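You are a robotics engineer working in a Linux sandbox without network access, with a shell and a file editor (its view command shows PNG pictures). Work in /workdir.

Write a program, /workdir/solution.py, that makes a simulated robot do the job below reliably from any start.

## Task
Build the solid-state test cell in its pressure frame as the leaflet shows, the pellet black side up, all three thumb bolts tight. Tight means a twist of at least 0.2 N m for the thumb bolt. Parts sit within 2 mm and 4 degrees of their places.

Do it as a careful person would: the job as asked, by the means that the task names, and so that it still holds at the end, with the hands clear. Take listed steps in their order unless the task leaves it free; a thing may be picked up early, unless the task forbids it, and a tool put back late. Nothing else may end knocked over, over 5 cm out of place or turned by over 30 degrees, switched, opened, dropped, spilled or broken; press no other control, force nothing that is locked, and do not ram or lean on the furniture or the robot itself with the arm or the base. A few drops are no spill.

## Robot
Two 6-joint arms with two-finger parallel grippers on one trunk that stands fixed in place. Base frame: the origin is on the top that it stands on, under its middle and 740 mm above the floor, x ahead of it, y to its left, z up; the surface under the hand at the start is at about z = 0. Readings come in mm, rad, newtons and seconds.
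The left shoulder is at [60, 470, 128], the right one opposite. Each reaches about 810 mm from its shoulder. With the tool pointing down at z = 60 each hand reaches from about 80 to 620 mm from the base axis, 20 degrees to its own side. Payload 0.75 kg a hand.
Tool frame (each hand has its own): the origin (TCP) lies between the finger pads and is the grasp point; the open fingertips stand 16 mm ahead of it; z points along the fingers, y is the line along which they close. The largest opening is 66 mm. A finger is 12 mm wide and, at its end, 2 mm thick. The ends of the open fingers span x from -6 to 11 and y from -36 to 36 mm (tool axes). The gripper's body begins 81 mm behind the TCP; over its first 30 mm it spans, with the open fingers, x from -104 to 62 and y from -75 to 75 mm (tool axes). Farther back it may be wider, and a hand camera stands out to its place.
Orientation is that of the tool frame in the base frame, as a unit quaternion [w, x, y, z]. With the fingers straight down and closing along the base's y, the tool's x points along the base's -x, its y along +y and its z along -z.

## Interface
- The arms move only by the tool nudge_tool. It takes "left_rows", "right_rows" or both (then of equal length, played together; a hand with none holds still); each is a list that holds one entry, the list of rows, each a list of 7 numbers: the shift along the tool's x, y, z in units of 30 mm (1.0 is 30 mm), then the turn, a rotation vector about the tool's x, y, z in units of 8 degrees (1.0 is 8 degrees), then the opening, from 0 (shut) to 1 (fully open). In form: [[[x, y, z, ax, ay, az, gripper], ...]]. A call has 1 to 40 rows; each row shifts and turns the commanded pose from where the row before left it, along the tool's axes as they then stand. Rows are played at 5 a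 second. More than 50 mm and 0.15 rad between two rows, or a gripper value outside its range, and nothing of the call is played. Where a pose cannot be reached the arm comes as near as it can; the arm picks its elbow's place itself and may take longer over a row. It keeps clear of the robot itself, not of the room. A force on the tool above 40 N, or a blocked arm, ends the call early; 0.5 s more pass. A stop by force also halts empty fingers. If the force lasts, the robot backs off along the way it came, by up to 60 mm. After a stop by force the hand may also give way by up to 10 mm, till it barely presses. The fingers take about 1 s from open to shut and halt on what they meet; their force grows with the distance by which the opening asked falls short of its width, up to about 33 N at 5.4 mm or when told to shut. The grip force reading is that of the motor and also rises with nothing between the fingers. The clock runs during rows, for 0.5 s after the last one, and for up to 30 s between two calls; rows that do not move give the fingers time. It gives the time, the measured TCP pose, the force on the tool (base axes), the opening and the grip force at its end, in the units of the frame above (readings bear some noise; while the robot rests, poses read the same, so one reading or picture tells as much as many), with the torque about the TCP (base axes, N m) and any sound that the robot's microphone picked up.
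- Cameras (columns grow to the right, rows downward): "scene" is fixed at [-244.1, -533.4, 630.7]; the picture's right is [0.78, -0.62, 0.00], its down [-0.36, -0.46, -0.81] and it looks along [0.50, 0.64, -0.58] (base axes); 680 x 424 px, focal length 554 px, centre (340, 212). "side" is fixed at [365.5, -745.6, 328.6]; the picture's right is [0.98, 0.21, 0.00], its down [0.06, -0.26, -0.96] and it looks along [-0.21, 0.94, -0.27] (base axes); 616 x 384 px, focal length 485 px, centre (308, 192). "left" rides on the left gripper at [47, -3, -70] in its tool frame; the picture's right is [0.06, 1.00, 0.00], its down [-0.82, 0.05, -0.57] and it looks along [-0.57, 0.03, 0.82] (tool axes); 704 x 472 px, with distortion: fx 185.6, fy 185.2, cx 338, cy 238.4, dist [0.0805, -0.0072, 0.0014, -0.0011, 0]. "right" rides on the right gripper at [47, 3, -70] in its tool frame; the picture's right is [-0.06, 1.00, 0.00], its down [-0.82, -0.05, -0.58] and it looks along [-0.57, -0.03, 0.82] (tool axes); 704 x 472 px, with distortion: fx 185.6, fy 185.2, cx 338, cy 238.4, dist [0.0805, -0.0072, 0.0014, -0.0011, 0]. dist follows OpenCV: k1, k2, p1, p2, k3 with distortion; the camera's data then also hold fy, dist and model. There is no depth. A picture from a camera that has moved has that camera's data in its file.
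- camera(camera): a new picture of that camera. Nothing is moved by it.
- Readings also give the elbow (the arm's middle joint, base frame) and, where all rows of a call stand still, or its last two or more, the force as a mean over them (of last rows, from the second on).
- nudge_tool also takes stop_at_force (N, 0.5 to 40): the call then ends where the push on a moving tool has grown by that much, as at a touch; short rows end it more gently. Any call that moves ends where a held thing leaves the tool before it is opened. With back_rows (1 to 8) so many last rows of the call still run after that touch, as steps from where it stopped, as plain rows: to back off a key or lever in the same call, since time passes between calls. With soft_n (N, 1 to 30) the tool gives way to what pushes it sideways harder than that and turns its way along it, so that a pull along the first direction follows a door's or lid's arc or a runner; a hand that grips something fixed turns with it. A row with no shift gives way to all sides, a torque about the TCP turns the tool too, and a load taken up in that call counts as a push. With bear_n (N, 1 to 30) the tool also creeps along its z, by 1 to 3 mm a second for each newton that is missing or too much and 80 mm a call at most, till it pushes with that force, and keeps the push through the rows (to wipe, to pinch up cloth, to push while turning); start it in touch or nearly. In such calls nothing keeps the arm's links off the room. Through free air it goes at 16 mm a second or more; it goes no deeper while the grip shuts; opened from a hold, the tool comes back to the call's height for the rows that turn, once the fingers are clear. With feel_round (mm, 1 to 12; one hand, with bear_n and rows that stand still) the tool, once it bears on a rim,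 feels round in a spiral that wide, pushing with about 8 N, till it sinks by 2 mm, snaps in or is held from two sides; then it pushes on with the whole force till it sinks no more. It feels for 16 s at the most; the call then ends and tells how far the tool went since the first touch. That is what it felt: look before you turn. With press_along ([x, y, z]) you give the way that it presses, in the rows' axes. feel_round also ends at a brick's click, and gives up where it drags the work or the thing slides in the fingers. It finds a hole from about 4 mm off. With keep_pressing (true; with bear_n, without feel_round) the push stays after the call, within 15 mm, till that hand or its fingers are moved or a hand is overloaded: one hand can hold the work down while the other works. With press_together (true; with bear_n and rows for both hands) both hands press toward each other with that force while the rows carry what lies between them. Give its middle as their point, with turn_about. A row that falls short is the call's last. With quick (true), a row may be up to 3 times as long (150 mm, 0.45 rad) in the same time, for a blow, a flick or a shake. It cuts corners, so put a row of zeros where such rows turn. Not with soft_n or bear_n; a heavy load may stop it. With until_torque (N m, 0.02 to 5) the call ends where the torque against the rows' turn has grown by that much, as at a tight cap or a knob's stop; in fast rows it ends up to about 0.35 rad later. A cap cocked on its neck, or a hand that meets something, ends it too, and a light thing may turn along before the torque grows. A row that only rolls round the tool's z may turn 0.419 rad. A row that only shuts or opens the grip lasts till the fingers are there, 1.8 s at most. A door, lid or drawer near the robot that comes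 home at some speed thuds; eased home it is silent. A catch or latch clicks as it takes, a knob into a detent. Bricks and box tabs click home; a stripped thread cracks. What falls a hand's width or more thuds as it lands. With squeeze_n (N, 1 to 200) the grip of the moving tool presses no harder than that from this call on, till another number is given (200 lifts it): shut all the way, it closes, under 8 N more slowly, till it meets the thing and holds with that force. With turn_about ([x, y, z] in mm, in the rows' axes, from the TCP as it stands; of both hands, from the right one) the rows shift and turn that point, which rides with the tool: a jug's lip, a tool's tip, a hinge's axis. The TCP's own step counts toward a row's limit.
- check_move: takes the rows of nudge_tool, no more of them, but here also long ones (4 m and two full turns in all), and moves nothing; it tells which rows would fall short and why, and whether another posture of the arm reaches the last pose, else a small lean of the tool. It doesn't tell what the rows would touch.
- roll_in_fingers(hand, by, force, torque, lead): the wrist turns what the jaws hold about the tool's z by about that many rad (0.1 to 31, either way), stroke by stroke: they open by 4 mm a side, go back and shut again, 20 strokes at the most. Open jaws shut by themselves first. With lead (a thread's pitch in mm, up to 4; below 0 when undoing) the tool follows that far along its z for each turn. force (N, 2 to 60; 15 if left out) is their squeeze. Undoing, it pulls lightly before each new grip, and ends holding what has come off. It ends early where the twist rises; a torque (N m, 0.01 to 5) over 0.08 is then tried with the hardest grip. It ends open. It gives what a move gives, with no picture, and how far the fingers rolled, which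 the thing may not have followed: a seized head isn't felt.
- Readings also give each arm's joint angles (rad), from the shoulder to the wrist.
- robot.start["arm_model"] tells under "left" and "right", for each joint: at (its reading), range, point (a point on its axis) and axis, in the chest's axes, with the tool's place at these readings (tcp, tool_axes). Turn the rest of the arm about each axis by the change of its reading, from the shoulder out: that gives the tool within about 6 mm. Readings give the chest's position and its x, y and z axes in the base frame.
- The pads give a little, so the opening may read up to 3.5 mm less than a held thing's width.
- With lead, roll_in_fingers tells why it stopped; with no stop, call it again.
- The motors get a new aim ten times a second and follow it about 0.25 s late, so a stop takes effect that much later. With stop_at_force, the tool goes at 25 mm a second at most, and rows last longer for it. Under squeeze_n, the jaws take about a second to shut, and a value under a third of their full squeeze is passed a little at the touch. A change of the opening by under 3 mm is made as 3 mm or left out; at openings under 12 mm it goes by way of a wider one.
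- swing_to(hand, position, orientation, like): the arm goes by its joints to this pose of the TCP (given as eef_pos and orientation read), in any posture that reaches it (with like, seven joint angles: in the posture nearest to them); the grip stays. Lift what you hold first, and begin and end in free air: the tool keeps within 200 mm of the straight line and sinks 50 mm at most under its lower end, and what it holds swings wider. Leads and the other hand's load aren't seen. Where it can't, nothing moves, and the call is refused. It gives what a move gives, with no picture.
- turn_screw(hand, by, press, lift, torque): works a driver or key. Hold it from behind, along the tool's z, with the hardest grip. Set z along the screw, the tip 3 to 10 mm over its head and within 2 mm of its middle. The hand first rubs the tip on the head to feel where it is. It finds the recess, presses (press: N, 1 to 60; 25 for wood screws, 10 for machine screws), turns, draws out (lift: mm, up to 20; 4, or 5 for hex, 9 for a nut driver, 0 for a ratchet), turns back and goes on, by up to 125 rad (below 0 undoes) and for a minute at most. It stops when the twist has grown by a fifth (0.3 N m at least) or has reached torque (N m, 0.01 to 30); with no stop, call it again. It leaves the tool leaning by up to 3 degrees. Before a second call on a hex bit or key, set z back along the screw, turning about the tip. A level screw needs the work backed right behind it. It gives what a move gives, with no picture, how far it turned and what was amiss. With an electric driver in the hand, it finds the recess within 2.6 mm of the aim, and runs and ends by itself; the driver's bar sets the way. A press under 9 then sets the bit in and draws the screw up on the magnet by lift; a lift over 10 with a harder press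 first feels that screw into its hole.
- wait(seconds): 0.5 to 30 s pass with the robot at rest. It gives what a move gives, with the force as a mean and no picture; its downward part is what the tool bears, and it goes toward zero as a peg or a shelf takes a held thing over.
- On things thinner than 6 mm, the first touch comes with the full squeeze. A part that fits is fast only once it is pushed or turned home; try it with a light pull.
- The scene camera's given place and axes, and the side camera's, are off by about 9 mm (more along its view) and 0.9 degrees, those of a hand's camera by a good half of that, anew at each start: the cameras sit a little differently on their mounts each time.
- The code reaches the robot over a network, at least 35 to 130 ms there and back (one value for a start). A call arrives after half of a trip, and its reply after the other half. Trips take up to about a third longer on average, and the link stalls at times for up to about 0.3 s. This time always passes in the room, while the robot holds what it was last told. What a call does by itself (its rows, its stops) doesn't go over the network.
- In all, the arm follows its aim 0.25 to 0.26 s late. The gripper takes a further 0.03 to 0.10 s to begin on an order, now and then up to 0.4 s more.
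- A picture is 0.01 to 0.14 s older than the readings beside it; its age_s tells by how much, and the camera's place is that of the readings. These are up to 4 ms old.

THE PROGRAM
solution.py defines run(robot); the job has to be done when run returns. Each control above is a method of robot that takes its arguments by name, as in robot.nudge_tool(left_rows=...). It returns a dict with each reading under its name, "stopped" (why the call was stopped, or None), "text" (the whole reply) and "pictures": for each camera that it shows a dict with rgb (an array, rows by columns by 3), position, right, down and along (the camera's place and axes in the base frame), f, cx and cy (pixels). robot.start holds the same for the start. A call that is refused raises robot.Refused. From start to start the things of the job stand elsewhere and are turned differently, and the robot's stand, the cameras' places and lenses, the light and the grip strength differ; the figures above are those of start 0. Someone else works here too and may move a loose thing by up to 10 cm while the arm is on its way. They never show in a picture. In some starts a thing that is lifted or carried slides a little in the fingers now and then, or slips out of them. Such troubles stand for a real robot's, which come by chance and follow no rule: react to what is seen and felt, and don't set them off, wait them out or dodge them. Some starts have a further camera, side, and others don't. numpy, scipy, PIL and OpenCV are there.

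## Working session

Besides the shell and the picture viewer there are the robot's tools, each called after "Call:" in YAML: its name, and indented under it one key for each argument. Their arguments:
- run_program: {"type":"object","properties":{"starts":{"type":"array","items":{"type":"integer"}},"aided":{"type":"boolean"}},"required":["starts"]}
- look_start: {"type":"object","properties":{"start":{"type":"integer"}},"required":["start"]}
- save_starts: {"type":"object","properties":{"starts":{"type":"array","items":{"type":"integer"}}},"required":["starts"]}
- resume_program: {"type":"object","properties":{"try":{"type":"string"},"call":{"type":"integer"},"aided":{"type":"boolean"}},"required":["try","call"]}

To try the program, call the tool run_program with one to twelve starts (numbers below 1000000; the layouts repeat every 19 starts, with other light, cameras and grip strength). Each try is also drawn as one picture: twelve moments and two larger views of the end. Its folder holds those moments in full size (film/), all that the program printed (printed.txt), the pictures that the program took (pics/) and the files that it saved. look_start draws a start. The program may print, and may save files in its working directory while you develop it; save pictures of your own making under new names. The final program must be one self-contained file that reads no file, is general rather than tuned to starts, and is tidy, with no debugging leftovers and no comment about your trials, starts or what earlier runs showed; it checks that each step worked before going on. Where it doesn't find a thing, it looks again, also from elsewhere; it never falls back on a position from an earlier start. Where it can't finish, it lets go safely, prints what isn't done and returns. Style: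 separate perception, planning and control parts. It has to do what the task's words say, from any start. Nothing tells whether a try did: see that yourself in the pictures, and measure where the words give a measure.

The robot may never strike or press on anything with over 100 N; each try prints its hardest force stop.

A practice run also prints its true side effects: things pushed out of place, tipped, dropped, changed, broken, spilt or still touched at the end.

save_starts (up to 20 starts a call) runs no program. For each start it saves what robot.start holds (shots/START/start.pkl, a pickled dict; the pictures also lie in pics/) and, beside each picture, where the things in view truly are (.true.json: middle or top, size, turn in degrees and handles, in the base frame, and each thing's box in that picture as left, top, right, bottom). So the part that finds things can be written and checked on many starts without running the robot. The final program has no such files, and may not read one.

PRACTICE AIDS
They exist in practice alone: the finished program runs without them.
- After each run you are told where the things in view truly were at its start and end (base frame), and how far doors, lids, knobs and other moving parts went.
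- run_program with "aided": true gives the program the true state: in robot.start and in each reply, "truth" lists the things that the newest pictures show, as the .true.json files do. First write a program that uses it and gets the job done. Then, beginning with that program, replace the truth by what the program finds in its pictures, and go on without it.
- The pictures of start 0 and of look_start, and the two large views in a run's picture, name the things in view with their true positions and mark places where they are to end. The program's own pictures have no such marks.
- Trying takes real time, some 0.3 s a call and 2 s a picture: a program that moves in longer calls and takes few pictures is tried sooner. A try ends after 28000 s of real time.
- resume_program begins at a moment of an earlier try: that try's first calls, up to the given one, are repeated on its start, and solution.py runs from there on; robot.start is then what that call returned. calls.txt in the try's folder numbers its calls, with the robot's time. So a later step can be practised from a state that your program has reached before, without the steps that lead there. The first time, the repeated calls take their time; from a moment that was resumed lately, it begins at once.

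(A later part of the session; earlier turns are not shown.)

View /workdir/tmp/z.png

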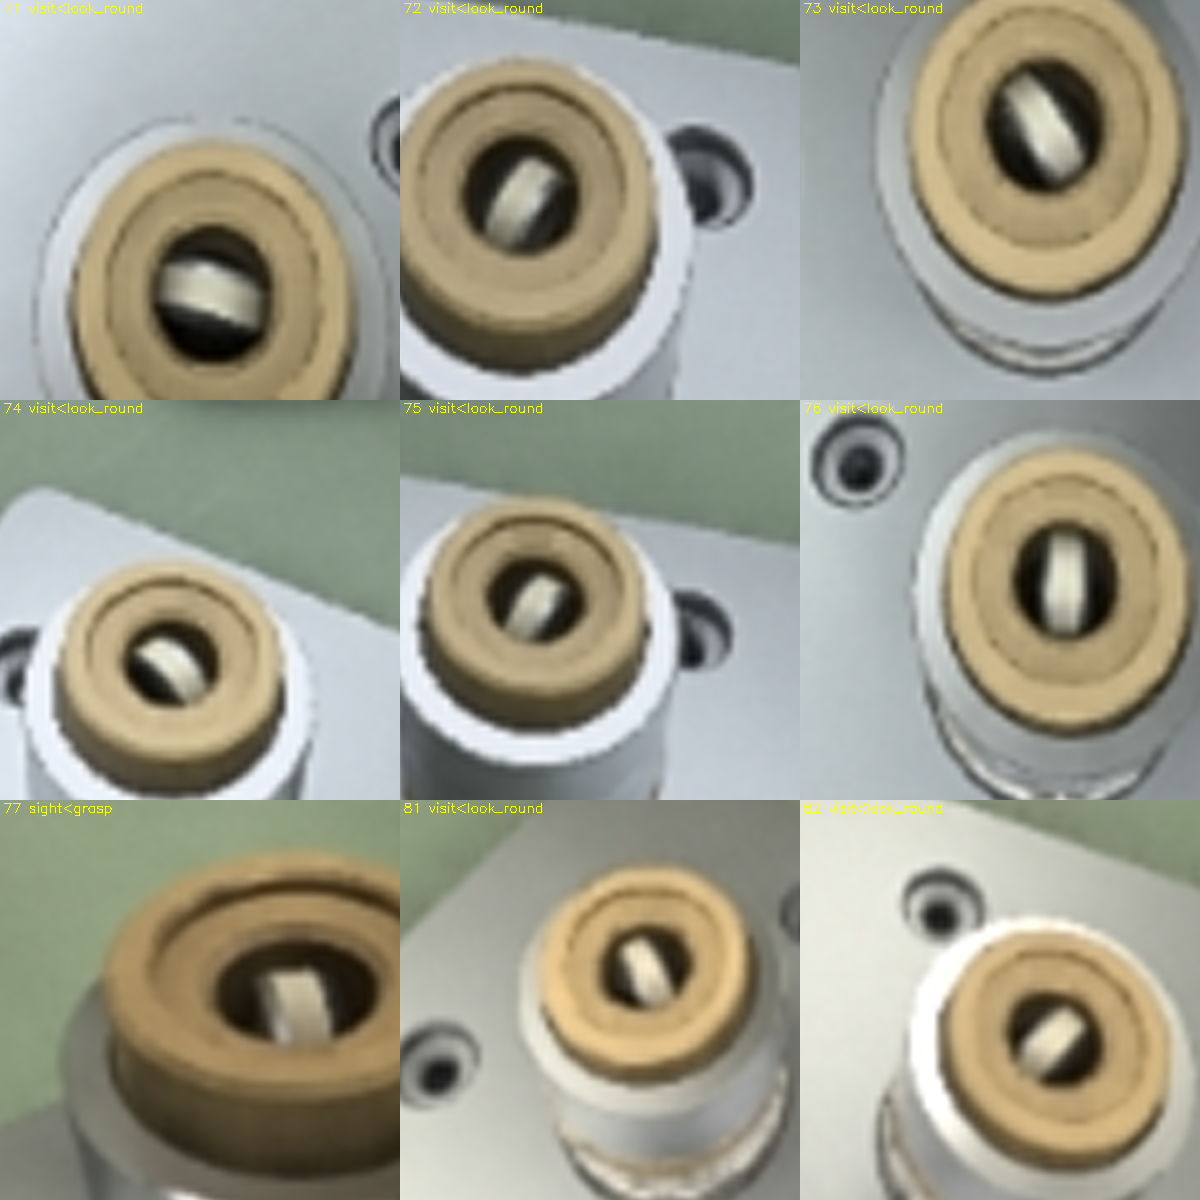

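```bash
cd /workdir; cat src/60_search.py
```

```text
# =====================================================================
# Perception: searching the table
# =====================================================================

TABLE = (np.array([-170.0, -640.0]), np.array([640.0, 640.0]))


def around(point, reach):
    return point[:2] - reach, point[:2] + reach


class Chart:
    """The edges that pictures show at one height, beside the known solids, merged into a plan view.

    An edge is a vector of twice its angle. Things are looked for on the floor: the table or a solid's top."""

    CELL = 2.0

    def __init__(self, pictures, height, region, solids=(), floor=0.0):
        self.corner, self.solids, self.floor = region[0], solids, floor
        xs, ys = (np.arange(low, high, self.CELL) for low, high in zip(*region))
        grid = np.stack(np.meshgrid(xs, ys, [height], indexing="ij"), axis=-1)[:, :, 0]
        edges, weights = np.zeros(grid.shape[:2] + (3,), np.float32), np.zeros(grid.shape[:2], np.float32)
        for picture in pictures:
            pixels, sight = picture.project(grid).astype(np.float32), picture.camera.p - grid
            shown = picture.shows(pixels) * cv2.remap(picture.unexplained(solids, floor), pixels, None, cv2.INTER_NEAREST)
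            steepness = sight[..., 2] / np.linalg.norm(sight, axis=-1)
            weight = cv2.erode((shown * (steepness > 0.45) * steepness ** 3).astype(np.float32), np.ones((3, 3), np.uint8))
            plan = cv2.remap(cv2.GaussianBlur(picture.colours, (0, 0), 0.7), pixels, None, cv2.INTER_LINEAR)
            gx, gy = (cv2.Sobel(plan, -1, *order) / (4 * plan[:, :, :1] + 320) for order in ((0, 1), (1, 0)))
            double = np.dstack([(gx * gx - gy * gy).sum(axis=2), 2 * (gx * gy).sum(axis=2)])
            strength = np.sqrt(np.linalg.norm(double, axis=2))
            edges += np.dstack([unit(double), strength > 0.05]) * (np.minimum(strength / 0.12, 1.0) * weight)[..., None]
            weights += weight
        edges /= np.maximum(weights, 0.15)[..., None]
        self.edges, self.strength = edges[:, :, :2], edges[:, :, 2]

    def places(self, curves, period, count):
        """The poses on the floor at which a flat outline, which repeats with this turn, lies best on the edges."""
        points, tangents = curves
        half = int(np.linalg.norm(points[:, :2], axis=1).max() / self.CELL) + 2
        padded = np.pad(self.edges, ((half, half), (half, half), (0, 0)))
        yaws = np.arange(0.0, period, 1.5 / half) if period else np.zeros(1)
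        best, best_yaw = np.full(self.edges.shape[:2], -1.0), np.zeros(self.edges.shape[:2])
        for yaw in yaws:
            cells = np.round((points @ rot_z(yaw).T)[:, :2] / self.CELL).astype(int) + half
            double = 2 * (np.arctan2(tangents[:, 1], tangents[:, 0]) + yaw) + np.pi
            stamp = np.zeros((2 * half + 1, 2 * half + 1, 2), np.float32)
            np.add.at(stamp, tuple(cells.T), np.c_[np.cos(double), np.sin(double)] / len(points))
            score = cv2.matchTemplate(padded, stamp, cv2.TM_CCORR)
            best_yaw[score > best], best = yaw, np.maximum(best, score)
        return self.peaks(best, best_yaw, 0.4 * half * self.CELL, count)

    def spots(self, radius, count):
        """The places on the floor where edges of any direction crowd within a radius."""
        disc = cv2.getStructuringElement(cv2.MORPH_ELLIPSE, (2 * int(radius / self.CELL) + 1,) * 2)
        crowding = cv2.filter2D(self.strength, -1, disc / disc.sum())
        return self.peaks(crowding, 0.0 * crowding, radius, count)

    def peaks(self, scores, yaws, spacing, count):
        peaks = np.argwhere((scores == cv2.dilate(scores, np.ones((9, 9), np.uint8))) & (scores > 0.12))
        kept = []
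        for cell in sorted(map(tuple, peaks), key=lambda cell: -scores[cell])[:600]:
            point = at_height(self.corner + self.CELL * np.array(cell), self.floor)
            if (len(kept) < count and all(apart(point, other.p) > spacing for other in kept)
                    and abs(floor_under(point, self.solids) - self.floor) < 0.6):
                kept.append(Pose(point, rot_z(yaws[cell])))
        return kept


def best_views(pictures, shape, pose, count, blockers=()):
    """The pictures that show most of a shape, largest."""
    def worth(picture):
        points, _ = visible_outline(picture, shape, pose, blockers)
        share = len(points) / len(shape.outline(pose.local(picture.camera.p))[0])
        sight = picture.camera.p - pose.p
        return (share > 0.4) * share ** 2 * sight[2] / (sight @ sight)

    rated = sorted(((worth(picture), i) for i, picture in enumerate(pictures)), reverse=True)
    return [pictures[i] for value, i in rated[:count] if value > 0]


def examine(pictures, shape, pose, turn=0.001, slack=4.0, blockers=()):
    """Fits a shape that rests near a pose, in several pictures at once."""
    fits = [fit_pose(picture, shape, pose, [slack, slack, 1.0, 0.003, 0.003, turn], slack, blockers, 1 if slack > 4 else 3)
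            for picture in pictures]
    if not fits:
        return Fit(pose)
    changes, supports = np.array([pose.change_to(fit.pose) for fit in fits]), np.array([fit.support for fit in fits])
    change = np.average(changes, axis=0, weights=supports ** 3 + 1e-6) * [1, 1, 0, 0, 0, 1]
    agreed = supports * np.exp(-(np.linalg.norm(changes[:, :2] - change[:2], axis=1) / 6.0) ** 2)
    return Fit(pose.varied(change), float(np.sort(agreed)[-2:].mean()), max(fit.points for fit in fits))


@lru_cache(maxsize=40)
def table_colour(picture):
    grid = np.stack(np.meshgrid(np.arange(-60.0, 420, 12), np.arange(-400.0, 400, 12), [0.0]), axis=-1).reshape(-1, 3)
    pixels = picture.project(grid)
    colours = picture.rgb[tuple(pixels[picture.shows(pixels)][:, ::-1].round().astype(int).T)] + 1.0
    if len(colours) < 20:
        return np.array([115.0, 130.0, 105.0])
    greenness = colours[:, 1] / colours[:, [0, 2]].max(axis=1) * (colours[:, 1] > 45)
    return np.median(colours[greenness >= np.median(greenness)], axis=0)


def tints(picture, points):
    """Lightness, redness and yellowness at each point, beside those of the table; and which points show."""
    pixels = picture.project(points)
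    shown = picture.shows(pixels)
    columns, rows = (pixels * shown[:, None]).round().astype(int).T
    r, g, b = np.log((picture.rgb[rows, columns] + 8.0) / (table_colour(picture) + 8.0)).T
    return np.c_[(r + g + b) / 3, r - g, (r + g) / 2 - b], shown


def tint(picture, points):
    values, shown = tints(picture, points)
    return np.median(values[shown], axis=0) if shown.any() else np.full(3, 9.0)


def clutter(pictures, cloud):
    """The points of the table's top, away from all that is known, that most pictures show brighter or in another hue."""
    grid = np.array(list(product(np.arange(0.0, 500, 12), np.arange(-480.0, 481, 12), [0.0])))
    grid = grid[KDTree(cloud[:, :2]).query(grid[:, :2])[0] > 22.0]
    votes = np.zeros(len(grid))
    for picture in pictures:
        values, shown = tints(picture, grid)
        odd = (values[:, 0] > 0.25) | (np.abs(values[:, 1:]) > [0.09, 0.16]).any(axis=1)
        votes += shown * unit(picture.camera.p - grid)[:, 2] ** 4 * np.where(odd, 1.0, -1.0)
    return grid[votes > 0]


class Look:
    """How a shape shows from above: its edge at one height, and the tint, with its spread, at some points."""

    def __init__(self, shape, level, period, probe, usual, spread):
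        self.shape, self.level, self.period = shape, level, period
        self.probe, self.usual, self.spread = probe[0], np.array(usual), np.array(spread)
        self.edge = tuple(part[np.abs(shape.edges[0][:, 2] - level) < 1.0] for part in shape.edges)

    def likeness(self, pictures, pose):
        """Of brass, the best picture counts: glare washes out its colour in some."""
        probe, spread = (self.shape.core, self.spread * [1.5, 1.1, 1.1]) if pose.fallen else (self.probe, self.spread)
        excesses = [np.abs(tint(picture, pose.apply(probe)) - self.usual) / spread - 0.6 for picture in pictures]
        likenesses = [np.exp(-np.square(np.maximum(excess, 0.0)).sum()) for excess in excesses] or [0.0]
        return float(max(likenesses) if self.shape is BRASS_PISTON else np.median(likenesses))


LOOKS = {look.shape: look for look in (
    Look(BASE, BASE_TOP, 90 * DEG, circle(30, BASE_TOP), (0.0, 0.1, -0.1), (3.0, 0.15, 0.25)),
    Look(LEAFLET, 4.0, 180 * DEG, segment((30, -190, 56), (30, 190, 56)), (0.3, 0.12, -0.04), (0.6, 0.1, 0.15)),
    Look(RACK, 27.0, 180 * DEG, segment((-70, 0, 27), (70, 0, 27)), (-0.08, -0.02, -0.29), (0.4, 0.1, 0.15)),
    Look(TRAY, 14.0, 180 * DEG, segment((-85, 19, 14), (85, 19, 14)), (-0.03, -0.02, -0.29), (0.4, 0.1, 0.15)),
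    Look(PLATE, PLATE_TOP, 120 * DEG, circle(24, PLATE_TOP), (-0.05, -0.14, -0.58), (0.5, 0.2, 0.3)),
    Look(CUP, 14.0, 0.0, circle(10, 11), (0.55, 0.1, -0.08), (0.4, 0.1, 0.15)),
    Look(CAP, 14.0, 0.0, circle(12, 14), (-0.55, 0.11, -0.11), (0.6, 0.1, 0.15)),
    Look(BODY, 38.0, 0.0, circle(13.4, 38), (0.17, 0.21, 0.22), (0.4, 0.1, 0.2)),
    Look(BRASS_PISTON, 23.5, 0.0, circle(9, 24), (-0.2, 0.3, 1.0), (1.0, 0.25, 0.6)),
    Look(JACKET, 24.0, 0.0, circle(8, 22), (-0.7, 0.02, -0.02), (0.8, 0.12, 0.18)),
    Look(STEEL_PISTON, 12.0, 0.0, circle(12, 12), (0.0, 0.09, -0.1), (1.0, 0.1, 0.16)),
    Look(RING, 3.2, 0.0, circle(9, 4), (0.0, 0.8, 0.5), (0.9, 0.28, 0.5)),
    Look(PELLET, 6.2, 0.0, circle(3, 6), (-0.65, 0.13, -0.08), (0.6, 0.15, 0.2)),
    Look(SLEEVE, 91.0, 0.0, circle(5.2, 91), (0.5, 0.12, -0.05), (0.5, 0.12, 0.18)),
    Look(BOLT, 119.0, 0.0, circle(8, 119), (0.0, 0.09, -0.1), (1.2, 0.12, 0.2)))}


def recognise(pictures, shape, pose, solids, slack=4.0):
    """Examines a shape near a pose, by its outline and its colour."""
    look = LOOKS[shape]
    blockers = [(other, place) for other, place in solids if apart(place.p, pose.p) < other.radius + 100]
    views = best_views(pictures, shape, pose, 6 if shape is BRASS_PISTON else 3, blockers)
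    fit = examine(views[:3], shape, pose, 0.05 if look.period or pose.fallen else 0.001, slack, blockers)
    fit.support *= look.likeness(views, fit.pose)
    return fit


def recognise_best(pictures, shape, poses, solids):
    rough = sorted((recognise(pictures, shape, pose, solids, 7.0) for pose in poses), key=lambda fit: -fit.support)
    return best_of(recognise(pictures, shape, fit.pose, solids) for fit in rough[:3])


def floor_under(point, solids):
    return max([place.p[2] + shape.height for shape, place in solids
                if shape.distance(place.local(point)[None, :2])[0] < 4.0], default=0.0)


def search(pictures, shape, region, solids, floor=0.0):
    """The best sighting of a shape that stands upright on the table, or on a known solid of this height."""
    look = LOOKS[shape]
    places = Chart(pictures, floor + look.level, region, solids, floor).places(look.edge, look.period, 6)
    return recognise_best(pictures, shape, places, solids)


def search_fallen(pictures, shape, region, solids, floor):
    """The best sighting of a round part that lies on its side or on its head."""
    poses = []
    for rest in shape.rests:
        middle = rest.apply(UP * shape.height / 2)
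        chart = Chart(pictures, floor + middle[2], region, solids, floor)
        if shape.height > 4 * shape.radius:
            points, tangents = shape.outline(rest.local(middle + 1000.0 * UP))
            poses += [place @ rest for place in chart.places((rest.apply(points) - middle, tangents @ rest.R.T), 360 * DEG, 6)]
        else:
            yaws = np.arange(0, 360, 20 if rest.tilt < 170 * DEG else 360) * DEG
            poses += [Pose(spot.p, rot_z(yaw)) @ rest for spot in chart.spots(shape.radius + 4, 2) for yaw in yaws]
    return recognise_best(pictures, shape, poses, solids)


def best_of(fits):
    return max(fits, key=lambda fit: fit.support, default=Fit(None))


def orient(pictures, pose, period, marks):
    """Of the turns that leave an outline the same, the one at which its marks (shape, place on it) show."""
    def worth(turned):
        places = [(shape, turned @ Pose(place)) for shape, place in marks]
        return sum(examine(best_views(pictures, *mark, 3), *mark, slack=2.5).support for mark in places)

    return max((Pose(pose.p, pose.R @ rot_z(turn)) for turn in np.arange(0.0, 2 * np.pi - 0.01, period)), key=worth)


def search_leaflet(pictures, solids):
    """The foot of the leaflet is a long bright edge; its sides tell where along that line it stands."""
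    look, fits = LOOKS[LEAFLET], []
    for foot in Chart(pictures, look.level, TABLE).places(look.edge, look.period, 20):
        foot = Pose(foot.p, foot.R @ rot_z(np.pi if foot.R[:, 0] @ foot.p < 0 else 0.0))
        if len(fits) < 9 and look.likeness(best_views(pictures, LEAFLET, foot, 3), foot) > 0.5:
            fits += [recognise(pictures, LEAFLET, foot @ Pose([0, along, 0]), solids, 25.0) for along in (0, -45, 45)]
    return best_of(fits)


def spot_base(pictures):
    """Sightings (picture, fit) of the base that agree, in pictures whose poses may be some degrees off."""
    found = []
    for picture in pictures:
        chart = Chart([picture], BASE_TOP, around(picture.camera.p, 280.0))
        for pose in chart.places(joined([BASE.edges, RECESS.edges]), 90 * DEG, 2):
            fit = fit_pose(picture, BASE, pose, [15.0] * 3 + [0.06] * 3, 8.0, tries=2)
            recess = fit_pose(picture, RECESS, fit.pose, [0.8] * 3 + [0.001] * 3)
            if fit.support > 0.75 and fit.points > 90 and recess.support > 0.6 and fit.pose.tilt < 12 * DEG:
                found.append((picture, fit))
    groups = [[(picture, fit) for picture, fit in found if apart(fit.pose.p, other.pose.p) < 70] for _, other in found]
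    group = max(groups, key=lambda group: sum(fit.support ** 4 * fit.points for _, fit in group), default=[])
    for _, fit in group:
        turn = fit.pose.yaw - group[0][1].pose.yaw
        fit.pose = Pose(fit.pose.p, fit.pose.R @ rot_z(wrap(turn, 90 * DEG) - turn))
    return group


def tool_doubt(tool, spreads):
    """Covariance of a pose, from spreads along and about the axes of a tool."""
    turn = np.kron(np.eye(2), tool.R)
    return turn @ np.diag(np.square(spreads)) @ turn.T


def see_loose(picture, thing, place, world, search, height_doubt):
    """Fits a part that rests near a place. A tall one may lean a little in its holder; it is known by its top."""
    shape, slack = thing.kind.shape, max(3.0, 0.7 * search)
    tall = shape.height > 4 * shape.radius and not place.fallen
    lean, turn = 0.008 if tall else 0.001, 0.08 if shape is PLATE or place.fallen else 0.001
    fit = fit_pose(picture, shape, place, [slack, slack, height_doubt, lean, lean, turn], search, world.blockers(place.p, [thing]))
    if tall:
        fit.pose = settled(fit.pose).shifted(shape.height * (fit.pose.R[:, 2] - UP))
    return fit


def pivoted(tool, pose, angle):
    """A held part's pose after it has swung between the pads."""
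    pivot, turn = tool.apply(PINCH), rotation(tool.R[:, 1] * angle)
    return Pose(pivot + turn @ (pose.p - pivot), turn @ pose.R)


def see_held(picture, hold, world):
    """Fits the part in the fingers, which may have slid or pivoted between the pads."""
    shape, expected = hold.kind.shape, picture.tool @ hold.anchor
    if shape is RING and abs(expected.p[2] - hold.kind.seat) > 4.0:
        shape = RING_ALOFT
    blockers, spin = world.blockers(expected.p, [hold.thing]), 0.02 if shape is PLATE else 0.012
    fit = fit_pose(picture, shape, expected, tool_doubt(picture.tool, [1.0, 0.8, 0.7, 0.012, 0.012, spin]), 3.0, blockers)
    if fit.support < hold.support - 0.12:
        slide = 0.4 if hold.kind.thin else 3.0
        doubt = tool_doubt(picture.tool, [slide, 1.0, slide, 0.02, 0.08, spin])
        starts = [pivoted(picture.tool, expected.shifted(-UP * sunk * slide), angle)
                  for sunk in (0.0, 2.0, 4.0) for angle in (0.0, -0.1, 0.1)]
        slid = best_of(fit_pose(picture, shape, start, doubt, 2.0 * slide, blockers) for start in starts)
        fit = slid if slid.support > fit.support + 0.1 else fit
    return fit


def shows_ring(picture, pose):
    return LOOKS[RING].likeness([picture], pose) > 0.5


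def shows_pellet(picture, top):
    """The bore ends in plain black at this point. Empty, it shows its brown wall or the bright piston."""
    sight = top - picture.camera.p
    beyond = np.clip(22.0 * np.hypot(sight[0], sight[1]) / -sight[2] - 1.5, 0.0, 4.2)
    lightness, _, yellowness = tint(picture, circle(1.0, top[2], top + beyond * unit(at_height(sight, 0.0)))[0])
    rim = circle(13.4, Kinds.body.seat + BODY.height, top)[0]
    return lightness < tint(picture, rim)[0] - 0.95 and yellowness < 0.025


def shank_contrast(picture, bolt, angles):
    """How much a held bolt's shank stands out from what lies beside it, where its end would be at these swings."""
    poses = [pivoted(picture.tool, picture.tool @ bolt, angle) for angle in angles]
    ends = picture.project(np.array([pose.apply(2.7 * unit(pose.local(picture.camera.p) * [1, 1, 0])) for pose in poses]))
    pose = picture.tool @ bolt
    tip, further, beside = picture.project(np.array([pose.p, pose.apply(15.0 * UP), pose.p + 3.0 * picture.tool.R[:, 1]]))
    along, half = unit(tip - further), np.linalg.norm(beside - tip)
    sides = np.r_[-half - 3, -half - 2, np.linspace(-0.7, 0.7, 7) * half, half + 2, half + 3]
    grid = tip + ((ends - tip) @ along)[:, None, None] * along + sides[:, None] * along[::-1] * [1, -1]
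    strip = cv2.remap(picture.colours, grid.astype(np.float32), None, cv2.INTER_LINEAR)
    left = strip[:, :2].mean(axis=1, keepdims=True)
    inside, across = strip[:, 2:-2] - left, strip[:, -2:].mean(axis=1, keepdims=True) - left
    share = np.clip((inside * across).sum(axis=2, keepdims=True) / (np.square(across).sum(axis=2, keepdims=True) + 1e-6), 0, 1)
    contrast = np.sqrt(np.square(inside - share * across).sum(axis=2).mean(axis=1))
    return np.minimum(contrast / (0.5 * strip[:, :, 0].mean(axis=1) + 40), 0.25)


def see_bolt_tip(pictures, bolt):
    """A held bolt's pose in the tool's frame, swung so that it ends where the pictures show its tip."""
    angles, ramp = np.arange(-11.0, 11.1, 0.25) * DEG, np.linspace(0.3, 1.0, 12)
    contrast = np.mean([shank_contrast(picture, bolt, angles) for picture in pictures], axis=0)
    drop = np.correlate(contrast, np.r_[ramp, 0.0, -ramp[::-1]], "valid") / ramp.sum()
    angles = angles[len(ramp):-len(ramp)]
    best = np.argmax(drop * np.exp(-(angles / (10 * DEG)) ** 2))
    return pivoted(Pose(CENTRE), bolt, angles[best]) if drop[best] > 0.06 else bolt


def in_front(picture, world, point, hold, without):
    """What may hide things near a point, the held part included."""
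    if hold is None:
        return world.blockers(point, without)
    return world.blockers(point, without + [hold.thing]) + [(hold.kind.shape, picture.tool @ hold.pose)]


def see_base(picture, world, hold=None):
    """The base as it lies in this picture, or None where it is hidden. Raises Missing where it has gone."""
    blockers = in_front(picture, world, world.base.p, hold, [BASE])
    doubt = reading_doubt(picture, world.base.p, 1.5, 0.003) + np.diag(np.square([0, 0, 0, 0, 0, 0.01]))
    fit = fit_pose(picture, BASE, world.base, doubt, 4.0, blockers)
    if fit.points > 30 and fit.support < 0.6:
        fit = fit_pose(picture, BASE, world.base, doubt + np.diag(np.square([8, 8, 0, 0, 0, 0.08])), 15.0, blockers)
    if fit.points > 60 and fit.support < 0.4:
        raise Missing(BASE)
    return fit.pose if fit.points > 30 and fit.support > 0.6 else None


@lru_cache
def joint_shape(first, second=None):
    return first.shape if second is None else first.shape.under(second.shape, second.seat - first.seat)


def see_fitted(picture, things, expected, world, hold, slack):
    """Fits a part that sits in the frame, or two that sit in one another."""
    shape = joint_shape(*(thing.kind for thing in things))
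    doubt = [slack, slack, 0.3 * slack, 0.003 * slack, 0.003 * slack, 0.015 if shape is PLATE else 0.001]
    return fit_pose(picture, shape, expected, doubt, 1.0 + slack, in_front(picture, world, expected.p, hold, things))
```

```bash
cd /workdir; for f in runs/*/notes.txt; do awk -v f=$f '/TAKE/{t=$3" "$4} /held thing left|has left the fingers/{ if ($2=="RECOVER") print f, t}' $f; done | awk '{print $2,$3}' | sort | uniq -c | sort -rn; ls runs/*/notes.txt | wc -l; grep -l "found pellet" runs/*/notes.txt; grep -n "SOCKET\|PELLET\|BOLT_PLACES" src/40_shapes.py
```

```text
     45 lower seal
     16 upper seal
      8 pellet left
      6 brass piston
      5 thumb bolt
      3 steel piston
      3 pressure plate
      2 spacer sleeve
      1 steel jacket
      1 black cap
89
runs/023_start39/notes.txt
runs/025_start58/notes.txt
runs/025_start62/notes.txt
runs/027_start80/notes.txt
runs/035_start109/notes.txt
runs/035_start113/notes.txt
199:BOLT_PLACES = [45.0 * heading(angle * DEG) for angle in (90, 210, 330)]
205:SOCKET = Turned([(0, 7.8, 0, BASE_TOP)], [(7.8, BASE_TOP)])
211:PLATE = Slab([place[:2] for place in BOLT_PLACES], 14.0, PLATE_TOP, [circle(5.2, PLATE_TOP, place) for place in BOLT_PLACES],
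220:PELLET = Turned([(0, 6.5, 0, 6)], [(6.53, 6.2), (6.58, 2.3)])
```

```bash
cd /workdir; for f in runs/*/notes.txt; do awk -v f=$f '/TAKE/{t=$3" "$4} /held thing left|has left the fingers/{ if ($2=="RECOVER" && t ~ /pellet/) print f}' $f; done | uniq -c; for r in 023_start39 025_start58 025_start62 027_start80 035_start109; do echo == $r; grep -A40 "TAKE pellet" runs/$r/notes.txt | grep -E "TAKE|RECOVER|found|SEAT|GIVE" | head -9 | cut -c1-190; done
```

```text
      1 runs/023_start39/notes.txt
      1 runs/025_start58/notes.txt
      3 runs/025_start62/notes.txt
      1 runs/027_start80/notes.txt
      1 runs/035_start109/notes.txt
      1 runs/035_start113/notes.txt
== 023_start39
 673 TAKE pellet left 8 [294.92, 161.94, 22.0] to [186.2, -66.64, 65.0]
 700 RECOVER the left arm was stopped: stopped in row 23 (left hand): the held thing left the tool; the commanded pose is now the measured one
 728 found pellet [209.89, -37.9, 21.0] from [191.97, -59.61, 22.14]
 728 TAKE pellet right 0 [209.89, -37.9, 21.0] to [186.2, -66.64, 65.0]
 743 RECOVER the pellet is not where it was
 762 found pellet [210.14, -37.91, 20.89] from [209.57, -37.79, 20.89]
 762 TAKE pellet right 0 [210.14, -37.91, 20.89] to [186.2, -66.64, 65.0]
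 773 RECOVER the pellet is not where it was
 792 found pellet [210.02, -37.81, 20.74] from [210.04, -37.51, 20.74]
== 025_start58
 504 TAKE pellet left 8 [294.05, 163.21, 22.0] to [186.7, -65.04, 65.0]
 542 RECOVER the left arm was stopped: stopped in row 28 (left hand): the held thing left the tool; the commanded pose is now the measured one
 570 found pellet [185.87, -64.03, 81.0] from [189.1, -63.86, 22.0]
 570 TAKE pellet right 0 [185.87, -64.03, 81.0] to [186.7, -65.04, 65.0]
 593 RECOVER the pellet is not where it was
 615 found pellet [184.58, -64.26, 81.0] from [184.6, -66.03, 81.0]
 615 TAKE pellet right 0 [184.58, -64.26, 81.0] to [186.7, -65.04, 65.0]
 634 RECOVER the pellet is not where it was
 654 found pellet [184.2, -64.0, 81.0] from [183.75, -65.46, 81.0]
== 025_start62
 450 TAKE pellet left 0 [372.37, 216.9, 22.0] to [277.99, -30.31, 65.0]
 487 RECOVER the left arm was stopped: stopped in row 4 (left hand): the held thing left the tool; the commanded pose is now the measured one
 506 found pellet [373.47, 216.16, 22.0] from [371.71, 217.59, 22.0]
 506 TAKE pellet left 0 [373.47, 216.16, 22.0] to [277.99, -30.31, 65.0]
 531 RECOVER the left arm was stopped: stopped in row 4 (left hand): the held thing left the tool; the commanded pose is now the measured one
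 551 found pellet [373.64, 217.38, 22.0] from [373.19, 216.99, 22.0]
 551 TAKE pellet left 0 [373.64, 217.38, 22.0] to [277.99, -30.31, 65.0]
 582 RECOVER the left arm was stopped: stopped in row 22 (left hand): the held thing left the tool; the commanded pose is now the measured one
 604 found pellet [278.35, -31.16, 81.0] from [276.93, -29.01, 22.0]
== 027_start80
 497 TAKE pellet left 8 [279.16, 128.65, 22.0] 0
 522 RECOVER the left arm was stopped: stopped in row 7 (left hand): the held thing left the tool; the commanded pose is now the measured one
 542 found pellet [281.44, 128.92, 22.0] tilt 0.0 yaw -92.37 middle [281.44, 128.92, 25.0] near [281.23, 128.05, 136.5]
 542 TAKE pellet left 8 [281.44, 128.92, 22.0] 0
 600 SEAT pellet True
 600 TAKE upper seal ring left 8 [277.61, 85.67, 22.0] 0
 628 RECOVER the upper seal ring has left the fingers
 648 found upper seal ring [277.91, 84.91, 22.0] tilt 0.0 yaw -92.37 middle [277.91, 84.91, 24.0] near [278.12, 83.73, 63.69]
 648 TAKE upper seal ring left 8 [277.91, 84.91, 22.0] 0
== 035_start109
 490 TAKE pellet left 0 [295.79, 212.19, 22.0] 0
 524 RECOVER the left arm was stopped: stopped in row 6 (left hand): the held thing left the tool; the commanded pose is now the measured one
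 543 found pellet [297.43, 211.04, 22.0] tilt 0.01 yaw -76.91 middle [297.43, 211.04, 25.0] near [298.09, 205.52, 138.39]
 543 TAKE pellet left 0 [297.43, 211.04, 22.0] 0
 601 SEAT pellet True
 601 TAKE upper seal ring left 0 [305.59, 169.78, 22.0] 0
 656 SEAT upper seal ring True
 656 TAKE brass piston left 0 [278.62, 336.76, 0.0] 0
```

```bash
cd /workdir; cat src/75_transfers.py; sed -n 190,242p src/40_shapes.py
```

```text
@dataclass
class Grip:
    """How an arm takes a thing: as this kind of part, with this yaw and lean."""

    arm: object
    thing: Thing
    kind: Kind
    yaw: float
    lean: float

    def tool(self, place, turned):
        """Fingers that lean far go as deep round a standing part as there is room, so that it can't squirt out."""
        planner, tool = self.arm.planner, gripping(self.kind, place, self.yaw + turned * place.fallen, self.lean)
        if place.fallen or self.lean < 52 * DEG:
            return tool
        cloud = planner.world.cloud([self.thing], self.thing.berth)
        deeper = (tool.shifted(depth * heading(self.yaw)) for depth in np.arange(1.0, shortfall(self.kind, self.lean) + 3.0))

        def has_room(pose):
            return planner.clearance(pose, spread(self.kind), cloud) > 2.0 and all(
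                planner.reaches(end, 0.006) and arm_clearance(planner.kinematics, end, cloud) > 5.0
                for end in (pose, pose.shifted(UP * lift_off(self.kind))))

        return [tool, *takewhile(has_room, deeper)][-1]

    def reaches_on(self, goal):
        """The arm can carry the thing from above where it rests to this pose of the tool."""
        tool = gripping(self.kind, self.thing.pose, self.yaw, self.lean)
        hold = Hold(self.thing, self.kind, tool.inverse() @ self.thing.pose, 1.0, tool)
        return self.arm.planner.route(tool.shifted(UP * lift_off(self.kind)), goal, self.kind.width, hold) is not None


@dataclass
class Transfer:
    """A part is taken with a grip and set down at a place with another yaw, at the same lean."""

    cost: float
    grip: Grip
    yaw: float
    place: Pose

    def tool(self, place):
        return gripping(self.grip.kind, place, self.yaw, self.grip.lean)


LEANS = np.array([0, 4, -4, 8, -8, 12, -12, 16, -16, 20, -20, 25, -28, 30, -32, 35, -36, 40, 45, 48, 50, 54, 58,
                  61, 63, 65, 66, 67, 68, 69, 70]) * DEG
ACROSS = np.outer([90, 75, 105, 60, 122, 126, 143, 147, 180], [1, -1]).ravel() * DEG      # for parts that have fallen over
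OTHER_HOLDS = {SLEEVE: [replace(Kinds.sleeve, tips=tips) for tips in (45.0, 25.0, 8.0)],
               BOLT: [replace(Kinds.bolt, tips=tips, width=6.0) for tips in (88.0, 65.0)]}
HOVER = 18.0


def leans_within(least, most):
    return LEANS[(LEANS > (least - 0.5) * DEG) & (LEANS < (most + 0.5) * DEG)]


def fitting_leans(kind):
    """The leans with which the fingers can put a part into the frame, and the camera can watch that."""
    return leans_within(*{PELLET: (-12, 12), RING: (-16, 16), SLEEVE: (-20, 50), BOLT: (-8, 50)}.get(kind.shape, (-20, 25)))


def lift_off(kind):
    """How far the hand rises to get its fingers off a part, or the part out of its holder."""
    return max(kind.shape.height - kind.tips + 14.0, 35.0)


def carrying(arm, place):
    """The pose nearest to the tool's own with which the held part lies at a place, set straight as far as the arm reaches."""
    tool, hold, part = arm.tool, arm.hold, arm.tool @ arm.hold.pose
    turn = turn_between(part.R[:, 2], place.R[:, 2])
    if hold.kind is Kinds.plate and place.p[2] > BASE_TOP:
        turn = rot_z(wrap(place.yaw - part.yaw, 120 * DEG)) @ turn
    turns = (rotation(share * rotation_vector(turn)) @ tool.R for share in (1.0, 0.7, 0.4, 0.0))
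    poses = [Pose(place.p - axes @ hold.pose.p, axes) for axes in turns]
    return next((pose for pose in poses if arm.planner.reaches(pose, -0.05)), poses[0])


def surroundings(world, thing, point):
    """The cloud of all but a thing and the stack of fitted parts at a point."""
    stack = [other for other in world.things if other.fitted and apart(other.pose.p, point) < 5]
    return world.cloud([thing] + stack, thing.berth)


def can_take(arms, world, thing, leans, kind=None):
    kind, cloud = kind or thing.kind, surroundings(world, thing, thing.pose.p)
    return any(arm.planner.grips(kind, thing.pose, lean, lift_off(kind), cloud) for lean in leans for arm in arms)


def plan_transfer(arms, world, thing, place, leans, kind=None):
    """The best way to carry a part to a place in the frame or on the table, or None."""
    kind, best, in_frame = kind or thing.kind, None, place.p[2] > 1.0 and not place.fallen
    at, over = (place.shifted(UP * (height - kind.seat) * in_frame) for height in (kind.release, kind.entry))
    rise = max(over.p[2] - place.p[2] + HOVER, kind.shape.height - kind.tips + 10.0)
    around_part, around_place = surroundings(world, thing, thing.pose.p), surroundings(world, thing, place.p)
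    for lean in leans:
        if best is not None and best.cost < 6.0 * abs(lean) and not thing.pose.fallen:
            break
        for arm in arms:
            takes = sorted((cost + thing.distrust(arm, yaw, lean), yaw) for cost, yaw in
                           arm.planner.grips(kind, thing.pose, lean, lift_off(kind), around_part))
            for take_cost, take_yaw in takes if kind is Kinds.plate else takes[:2]:
                grip, yaws = Grip(arm, thing, kind, take_yaw, lean), None
                if kind is Kinds.plate and in_frame:
                    yaws = take_yaw + place.yaw - thing.pose.yaw + np.array([0, 120, 240]) * DEG
                for put_cost, put_yaw in arm.planner.grips(kind, at, lean, rise, around_place, yaws)[:1]:
                    transfer = Transfer(take_cost + put_cost, grip, put_yaw, place)
                    if (best is None or transfer.cost < best.cost) and grip.reaches_on(transfer.tool(over.shifted(UP * HOVER))):
                        best = transfer
    return best


@contextmanager
def supposing(thing, pose):
    before, thing.pose = thing.pose, pose
    try:
        yield
    finally:
        thing.pose = before


def stopovers(world, thing, rests, goal):
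    """Poses on the bare table; those with a short detour and much room come first."""
    taken, found = KDTree(np.vstack([world.cloud([thing]), world.clutter])[:, :2]), []
    for x, y, rest in product(range(80, 425, 25), range(-400, 401, 25), rests):
        pose = rest.shifted([x, y, 0.0])
        room = taken.query(pose.apply(thing.kind.shape.surface)[:, :2])[0].min()
        if room > 15.0 and apart(pose.p, thing.pose.p) > 30.0:
            found.append((apart(pose.p, thing.pose.p) + 0.3 * apart(pose.p, goal) + 8.0 * max(0.0, 40.0 - room), pose))
    return [pose for _, pose in sorted(found, key=lambda option: option[0])]


def leads_on(arms, world, thing, stopover, place):
    """From a stopover the part can go on to its place, or at least be stood up."""
    kind = thing.kind
    with supposing(thing, stopover):
        if stopover.fallen and kind is not Kinds.bolt:
            return plan_transfer(arms, world, thing, settled(stopover, 0.0), leans_within(-36, 58)) is not None
        return plan_transfer(arms, world, thing, place, fitting_leans(kind) if stopover.fallen else leans_within(-12, 12)) is not None


def askew_holds(thing):
    """A stubby part that lies on its side may also be held across its other widths."""
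    points = thing.pose.apply(thing.kind.shape.surface)
    for askew in np.array([90, -90, 60, -60, 120, -120, 30, -30, 150, -150]) * DEG:
        width = np.ptp(points @ heading(thing.pose.yaw + askew + 90 * DEG))
        if thing.kind.shape.height < 40.0 and width < 50.0:
            yield replace(thing.kind, askew=askew, width=width)


def plan_fetch(arms, world, thing, place):
    """A way to put a part down on the table so that it is easier to take: standing, or else lying another way; or None."""
    shape, pose, choices = thing.kind.shape, thing.pose, []
    if shape is not BOLT:
        choices.append(([Pose(CENTRE, rot_z(pose.yaw))], leans_within(-36, 58) if pose.fallen else leans_within(-20, 70), None))
    if pose.fallen:
        rest = min(shape.rests, key=lambda rest: abs(rest.tilt - min(pose.tilt, 90 * DEG)))
        lying = [Pose(CENTRE, rot_z(yaw * DEG)) @ rest for yaw in range(0, 360, 45)]
        choices += [(lying, ACROSS, kind) for kind in [None] + OTHER_HOLDS.get(shape, [])]
        choices += [(lying, np.array([0, 20, -20, 40]) * DEG, kind) for kind in askew_holds(thing)]
    for rests, leans, kind in choices:
        for stopover in stopovers(world, thing, rests, place.p)[:300] if can_take(arms, world, thing, leans, kind) else ():
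            fetch = leads_on(arms, world, thing, stopover, place) and plan_transfer(arms, world, thing, stopover, leans, kind)
            if fetch:
                return fetch
    return None


def plan_next(arms, world, things, place):
    """The next transfer for one of these like parts: to the place, or else to a stopover; or None."""
    def direct(leans):
        plans = [plan_transfer(arms, world, thing, place, leans) for thing in things]
        return min(filter(None, plans), key=lambda plan: plan.cost, default=None)

    fetches = (plan_fetch(arms, world, thing, place) for thing in things)
    return direct(fitting_leans(things[0].kind)) or next(filter(None, fetches), None) or direct(leans_within(-36, 58))


def plan_combing(arms, world, ring):
    """Grips round the ring's seat, across one another, with which the fingertips can push it down the stem."""
    kind, seat = ring.kind, world.base @ Pose(UP * ring.kind.seat)
    cloud, grips = surroundings(world, ring, seat.p), []
    ways = [(cost, Grip(arm, ring, kind, yaw, lean)) for arm in arms for lean in leans_within(-8, 8)
            for cost, yaw in arm.planner.grips(kind, seat, lean, kind.entry - kind.seat + HOVER, cloud)]
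    for _, grip in sorted(ways, key=lambda way: way[0]):
        if all(abs(wrap(grip.yaw - other.yaw, np.pi)) > 70 * DEG for other in grips):
            grips.append(grip)
    return grips[::-1]


@dataclass
class Raking:
    """A sleeve is held aslant and set behind a part that no hand can take, to draw it nearer."""

    grip: Grip
    part: Thing
    start: np.ndarray
    slant: float
    yaw: float
    pull: float

    LEAN = 80 * DEG
    HOLDS = ((40, 30), (60, 35), (72, 40), (78, 45), (82, 52), (84, 60))       # the fingertips' place on the sleeve; its slant
    SLACK = 5.0         # between the sleeve and the part, before the pull

    @property
    def catch(self):
        """The round shape that the sleeve pulls at, and the height of the sleeve's lowest point."""
        shape = self.part.kind.shape
        return (shape.knob, PLATE_TOP + 5.5) if shape is PLATE else (shape, 5.5)

    def sleeve(self, point):
        """The sleeve's pose behind the part, when that stands at a point. It steepens as it pulls, which lifts the hand."""
        (shape, level), slant = self.catch, self.slant - 0.2 * DEG * max(0.0, (self.start - point) @ heading(self.yaw))
        behind = max(outer + (top - level) * np.tan(slant) for _, outer, _, top in shape.tubes) + self.SLACK
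        axes = rot_z(self.yaw) @ rot_y(-slant)
        return Pose(at_height(point, level) + behind * heading(self.yaw) + SLEEVE.radius * axes[:, 0], axes)

    def tools(self):
        """The tool above the part, and then along the pull."""
        points = [self.start - pulled * heading(self.yaw) for pulled in np.linspace(0.0, self.pull + self.SLACK, 5)]
        tools = [gripping(self.grip.kind, self.sleeve(point), self.yaw, self.grip.lean) for point in points]
        return [tools[0].shifted(UP * (self.catch[0].height - self.catch[1] + 12.0))] + tools


def draws_clear(arms, world, part, way):
    """Nothing stands in the way of a part that slides along, and it can be taken where it ends."""
    cloud = world.cloud([part])
    low = cloud[cloud[:, 2] < part.kind.shape.height + 5.0]
    if any(part.kind.shape.distance(part.pose.shifted(way * share).local(low)[:, :2]).min() < 8.0 for share in (0.5, 1.0)):
        return False
    with supposing(part, part.pose.shifted(0.8 * way)):
        return can_take(arms, world, part, leans_within(40, 61))


def plan_raking(arms, world, part):
    """The way to draw a part into reach with the steepest sleeve and the shortest hold on it, or None."""
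    sleeves = [sleeve for sleeve in world.unfitted(Kinds.sleeve) if not sleeve.pose.fallen]
    for (tips, slant), arm, sleeve in product(Raking.HOLDS, arms, sleeves):
        kind, lean = replace(Kinds.sleeve, tips=tips, squeeze=200.0), Raking.LEAN - slant * DEG
        cloud, takes = world.cloud([part, sleeve]), arm.planner.grips(kind, sleeve.pose, lean, lift_off(kind), world.cloud([sleeve]))
        for (_, take_yaw), pull, yaw in product(takes[:1], (30.0, 45.0, 60.0, 75.0, 90.0), arm.planner.yaws(7.5)):
            raking = Raking(Grip(arm, sleeve, kind, take_yaw, lean), part, part.pose.p, slant * DEG, yaw, pull)
            if (all(arm.planner.reaches(tool, 0.012) and arm_clearance(arm.kinematics, tool, cloud) > 7 for tool in raking.tools())
                    and draws_clear(arms, world, part, -pull * heading(yaw)) and raking.grip.reaches_on(raking.tools()[0])):
                return raking
    return None


HUB = np.array([0.0, 0.0, 12.0])            # the point of the tool that lies on a turned bolt's axis
BOLT_TIGHT = 9.5                            # height of a tight bolt's tip


@dataclass
class Strokes:
    """An arm turns a bolt's head from the first yaw down to the last, again and again."""

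    arm: object
    bolt: Thing
    lean: float
    first: float
    last: float

    def tool(self, yaw):
        axes = tool_axes(yaw, self.lean)
        height = BOLT_TIGHT + Kinds.bolt.tips + 4.0 * np.cos(self.lean) + 4.5 * np.sin(self.lean)
        return Pose(at_height(self.bolt.pose.p, height) - axes @ HUB, axes)

    def arc(self, start, end):
        return [self.tool(yaw) for yaw in np.linspace(start, end, int(abs(end - start) / 0.125) + 2)[1:]]


def plan_strokes(arms, world, bolt):
    """The widest strokes, with the least lean, that an arm has room for; or None."""
    cloud, twists = world.cloud([bolt]), np.arange(-160, 161, 10) * DEG
    for lean in np.array([0, 8, 15, 20, 25, 30, 35]) * DEG:
        found = []
        for arm in arms:
            planner, probe = arm.planner, Strokes(arm, bolt, lean, 0.0, 0.0)
            yaws = planner.bearing(bolt.pose.p) + twists
            room = [planner.reaches(tool, 0.02) and planner.reaches(tool.shifted(UP * 25), 0.02)
                    and arm_clearance(arm.kinematics, tool, cloud) > 12 and finger_clearance(tool, 38.0, cloud) > 1.5
                    for tool in map(probe.tool, yaws)]
            for count in range(10, 20 if lean == 0 else 15):
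                for i in range(len(yaws) - count + 1):
                    if all(room[i:i + count]):
                        middle = yaws[i:i + count].mean()
                        cost = 10 * planner.strain(probe.tool(middle)) + 0.3 * abs(middle - yaws.mean()) - count
                        found.append((cost, Strokes(arm, bolt, lean, yaws[i + count - 1], yaws[i])))
        if found:
            return min(found, key=lambda option: option[0])[1]
    return None
                 for up in ups[1::2] for side in (0.9, -0.9)]
        return np.vstack(rows + props)


def rectangle(length, width, rounding):
    x, y = length / 2 - rounding, width / 2 - rounding
    return [(x, -y), (x, y), (-x, y), (-x, -y)]


BOLT_PLACES = [45.0 * heading(angle * DEG) for angle in (90, 210, 330)]
BASE_TOP = 21.0
PLATE_TOP = 13.6

BASE = Slab(rectangle(124.0, 124.0, 8.0), 8.0, BASE_TOP)
RECESS = Turned([(0, 20.6, 0, BASE_TOP)], [(20.6, BASE_TOP)])
SOCKET = Turned([(0, 7.8, 0, BASE_TOP)], [(7.8, BASE_TOP)])
RACK = Slab(rectangle(152.0, 80.0, 3.0), 3.0, 27.0)
TRAY = Slab(rectangle(190.0, 50.0, 3.0), 3.0, 14.0)
LEAFLET = Easel(420.0, 300.0, 30.0 * DEG)
ARM_FOOT = Turned([(0, 105, 0, 12), (0, 70, 12, 120)], [(105, 12)])
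MAST_FOOT = Turned([(0, 46, 0, 45)], [(46, 30)])
PLATE = Slab([place[:2] for place in BOLT_PLACES], 14.0, PLATE_TOP, [circle(5.2, PLATE_TOP, place) for place in BOLT_PLACES],
             Turned([(0, 9, PLATE_TOP, 28)], [(9, 28)], [(9, PLATE_TOP, 28)]))
CUP = Turned([(0, 20, 0, 10), (16.5, 20, 10, 14)], [(20, 14), (16.5, 13.4), (20, 1)], [(20, 1, 14)])
STEEL_PISTON = Turned([(0, 16, 0, 12), (0, 6.45, 12, 38)], [(15.9, 12), (6.45, 38), (15.9, 0.7)], [(6.45, 14, 38)])
RING = Turned([(6.8, 11, 0, 4)], [(11.1, 3.2), (6.76, 3.3)])
RING_ALOFT = Hoop(6.8, 11.0, 4.0, 1.2)
BODY = Turned([(6.7, 20, 0, 6), (6.7, 15, 6, 35.5), (11.76, 15, 35.5, 38)],
              [(15.05, 37.8), (11.76, 37.9), (6.64, 35.5), (20.15, 5.7), (20.1, 0.7)], [(15, 6, 38)])
JACKET = Turned([(15.5, 20, 0, 24)], [(19.9, 23.8), (16, 24), (19.9, 0.5)], [(20, 0, 24)])
PELLET = Turned([(0, 6.5, 0, 6)], [(6.53, 6.2), (6.58, 2.3)])
BRASS_PISTON = Turned([(0, 6.5, 0, 12), (0, 16, 12, 24)], [(16.15, 23.3), (16.1, 12.1), (6.4, 0.3)],
                      [(16.1, 12, 23), (6.5, 1, 12)])
CAP = Turned([(0, 20, 0, 14)], [(20.1, 13.7), (20, 0.7)], [(20, 1, 14)])
SLEEVE = Turned([(3.3, 7, 0, 91)], [(7, 91), (3.3, 91), (7, 0.5)], [(7, 1, 91)])
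BOLT = Turned([(0, 3, 0, 109), (0, 13, 109, 119)], [(13, 119), (13, 109)], [(2.9, 8, 100)])


class Fingertips:
    """The edges of both fingertips that the hand's own camera sees, in tool axes."""

    radius = 60.0
    EDGES = np.array([[[15.5, 18.16, -22.0], [7.97, 1.32, 16.05]],
                      [[7.22, 0.19, 15.76], [-1.81, 0.07, 15.57]],
                      [[-1.74, 0.02, 15.98], [-15.53, 3.83, -22.0]]])

    def __init__(self, opening):
        self.opening = opening

    def outline(self, eye):
        curves = [segment(*((edge + [0, self.opening / 2, 0]) * [1, side, 1]), 1.0)
                  for edge in self.EDGES for side in (1, -1)]
        return joined([(points[1:-1], tangents[1:-1]) for points, tangents in curves])
```

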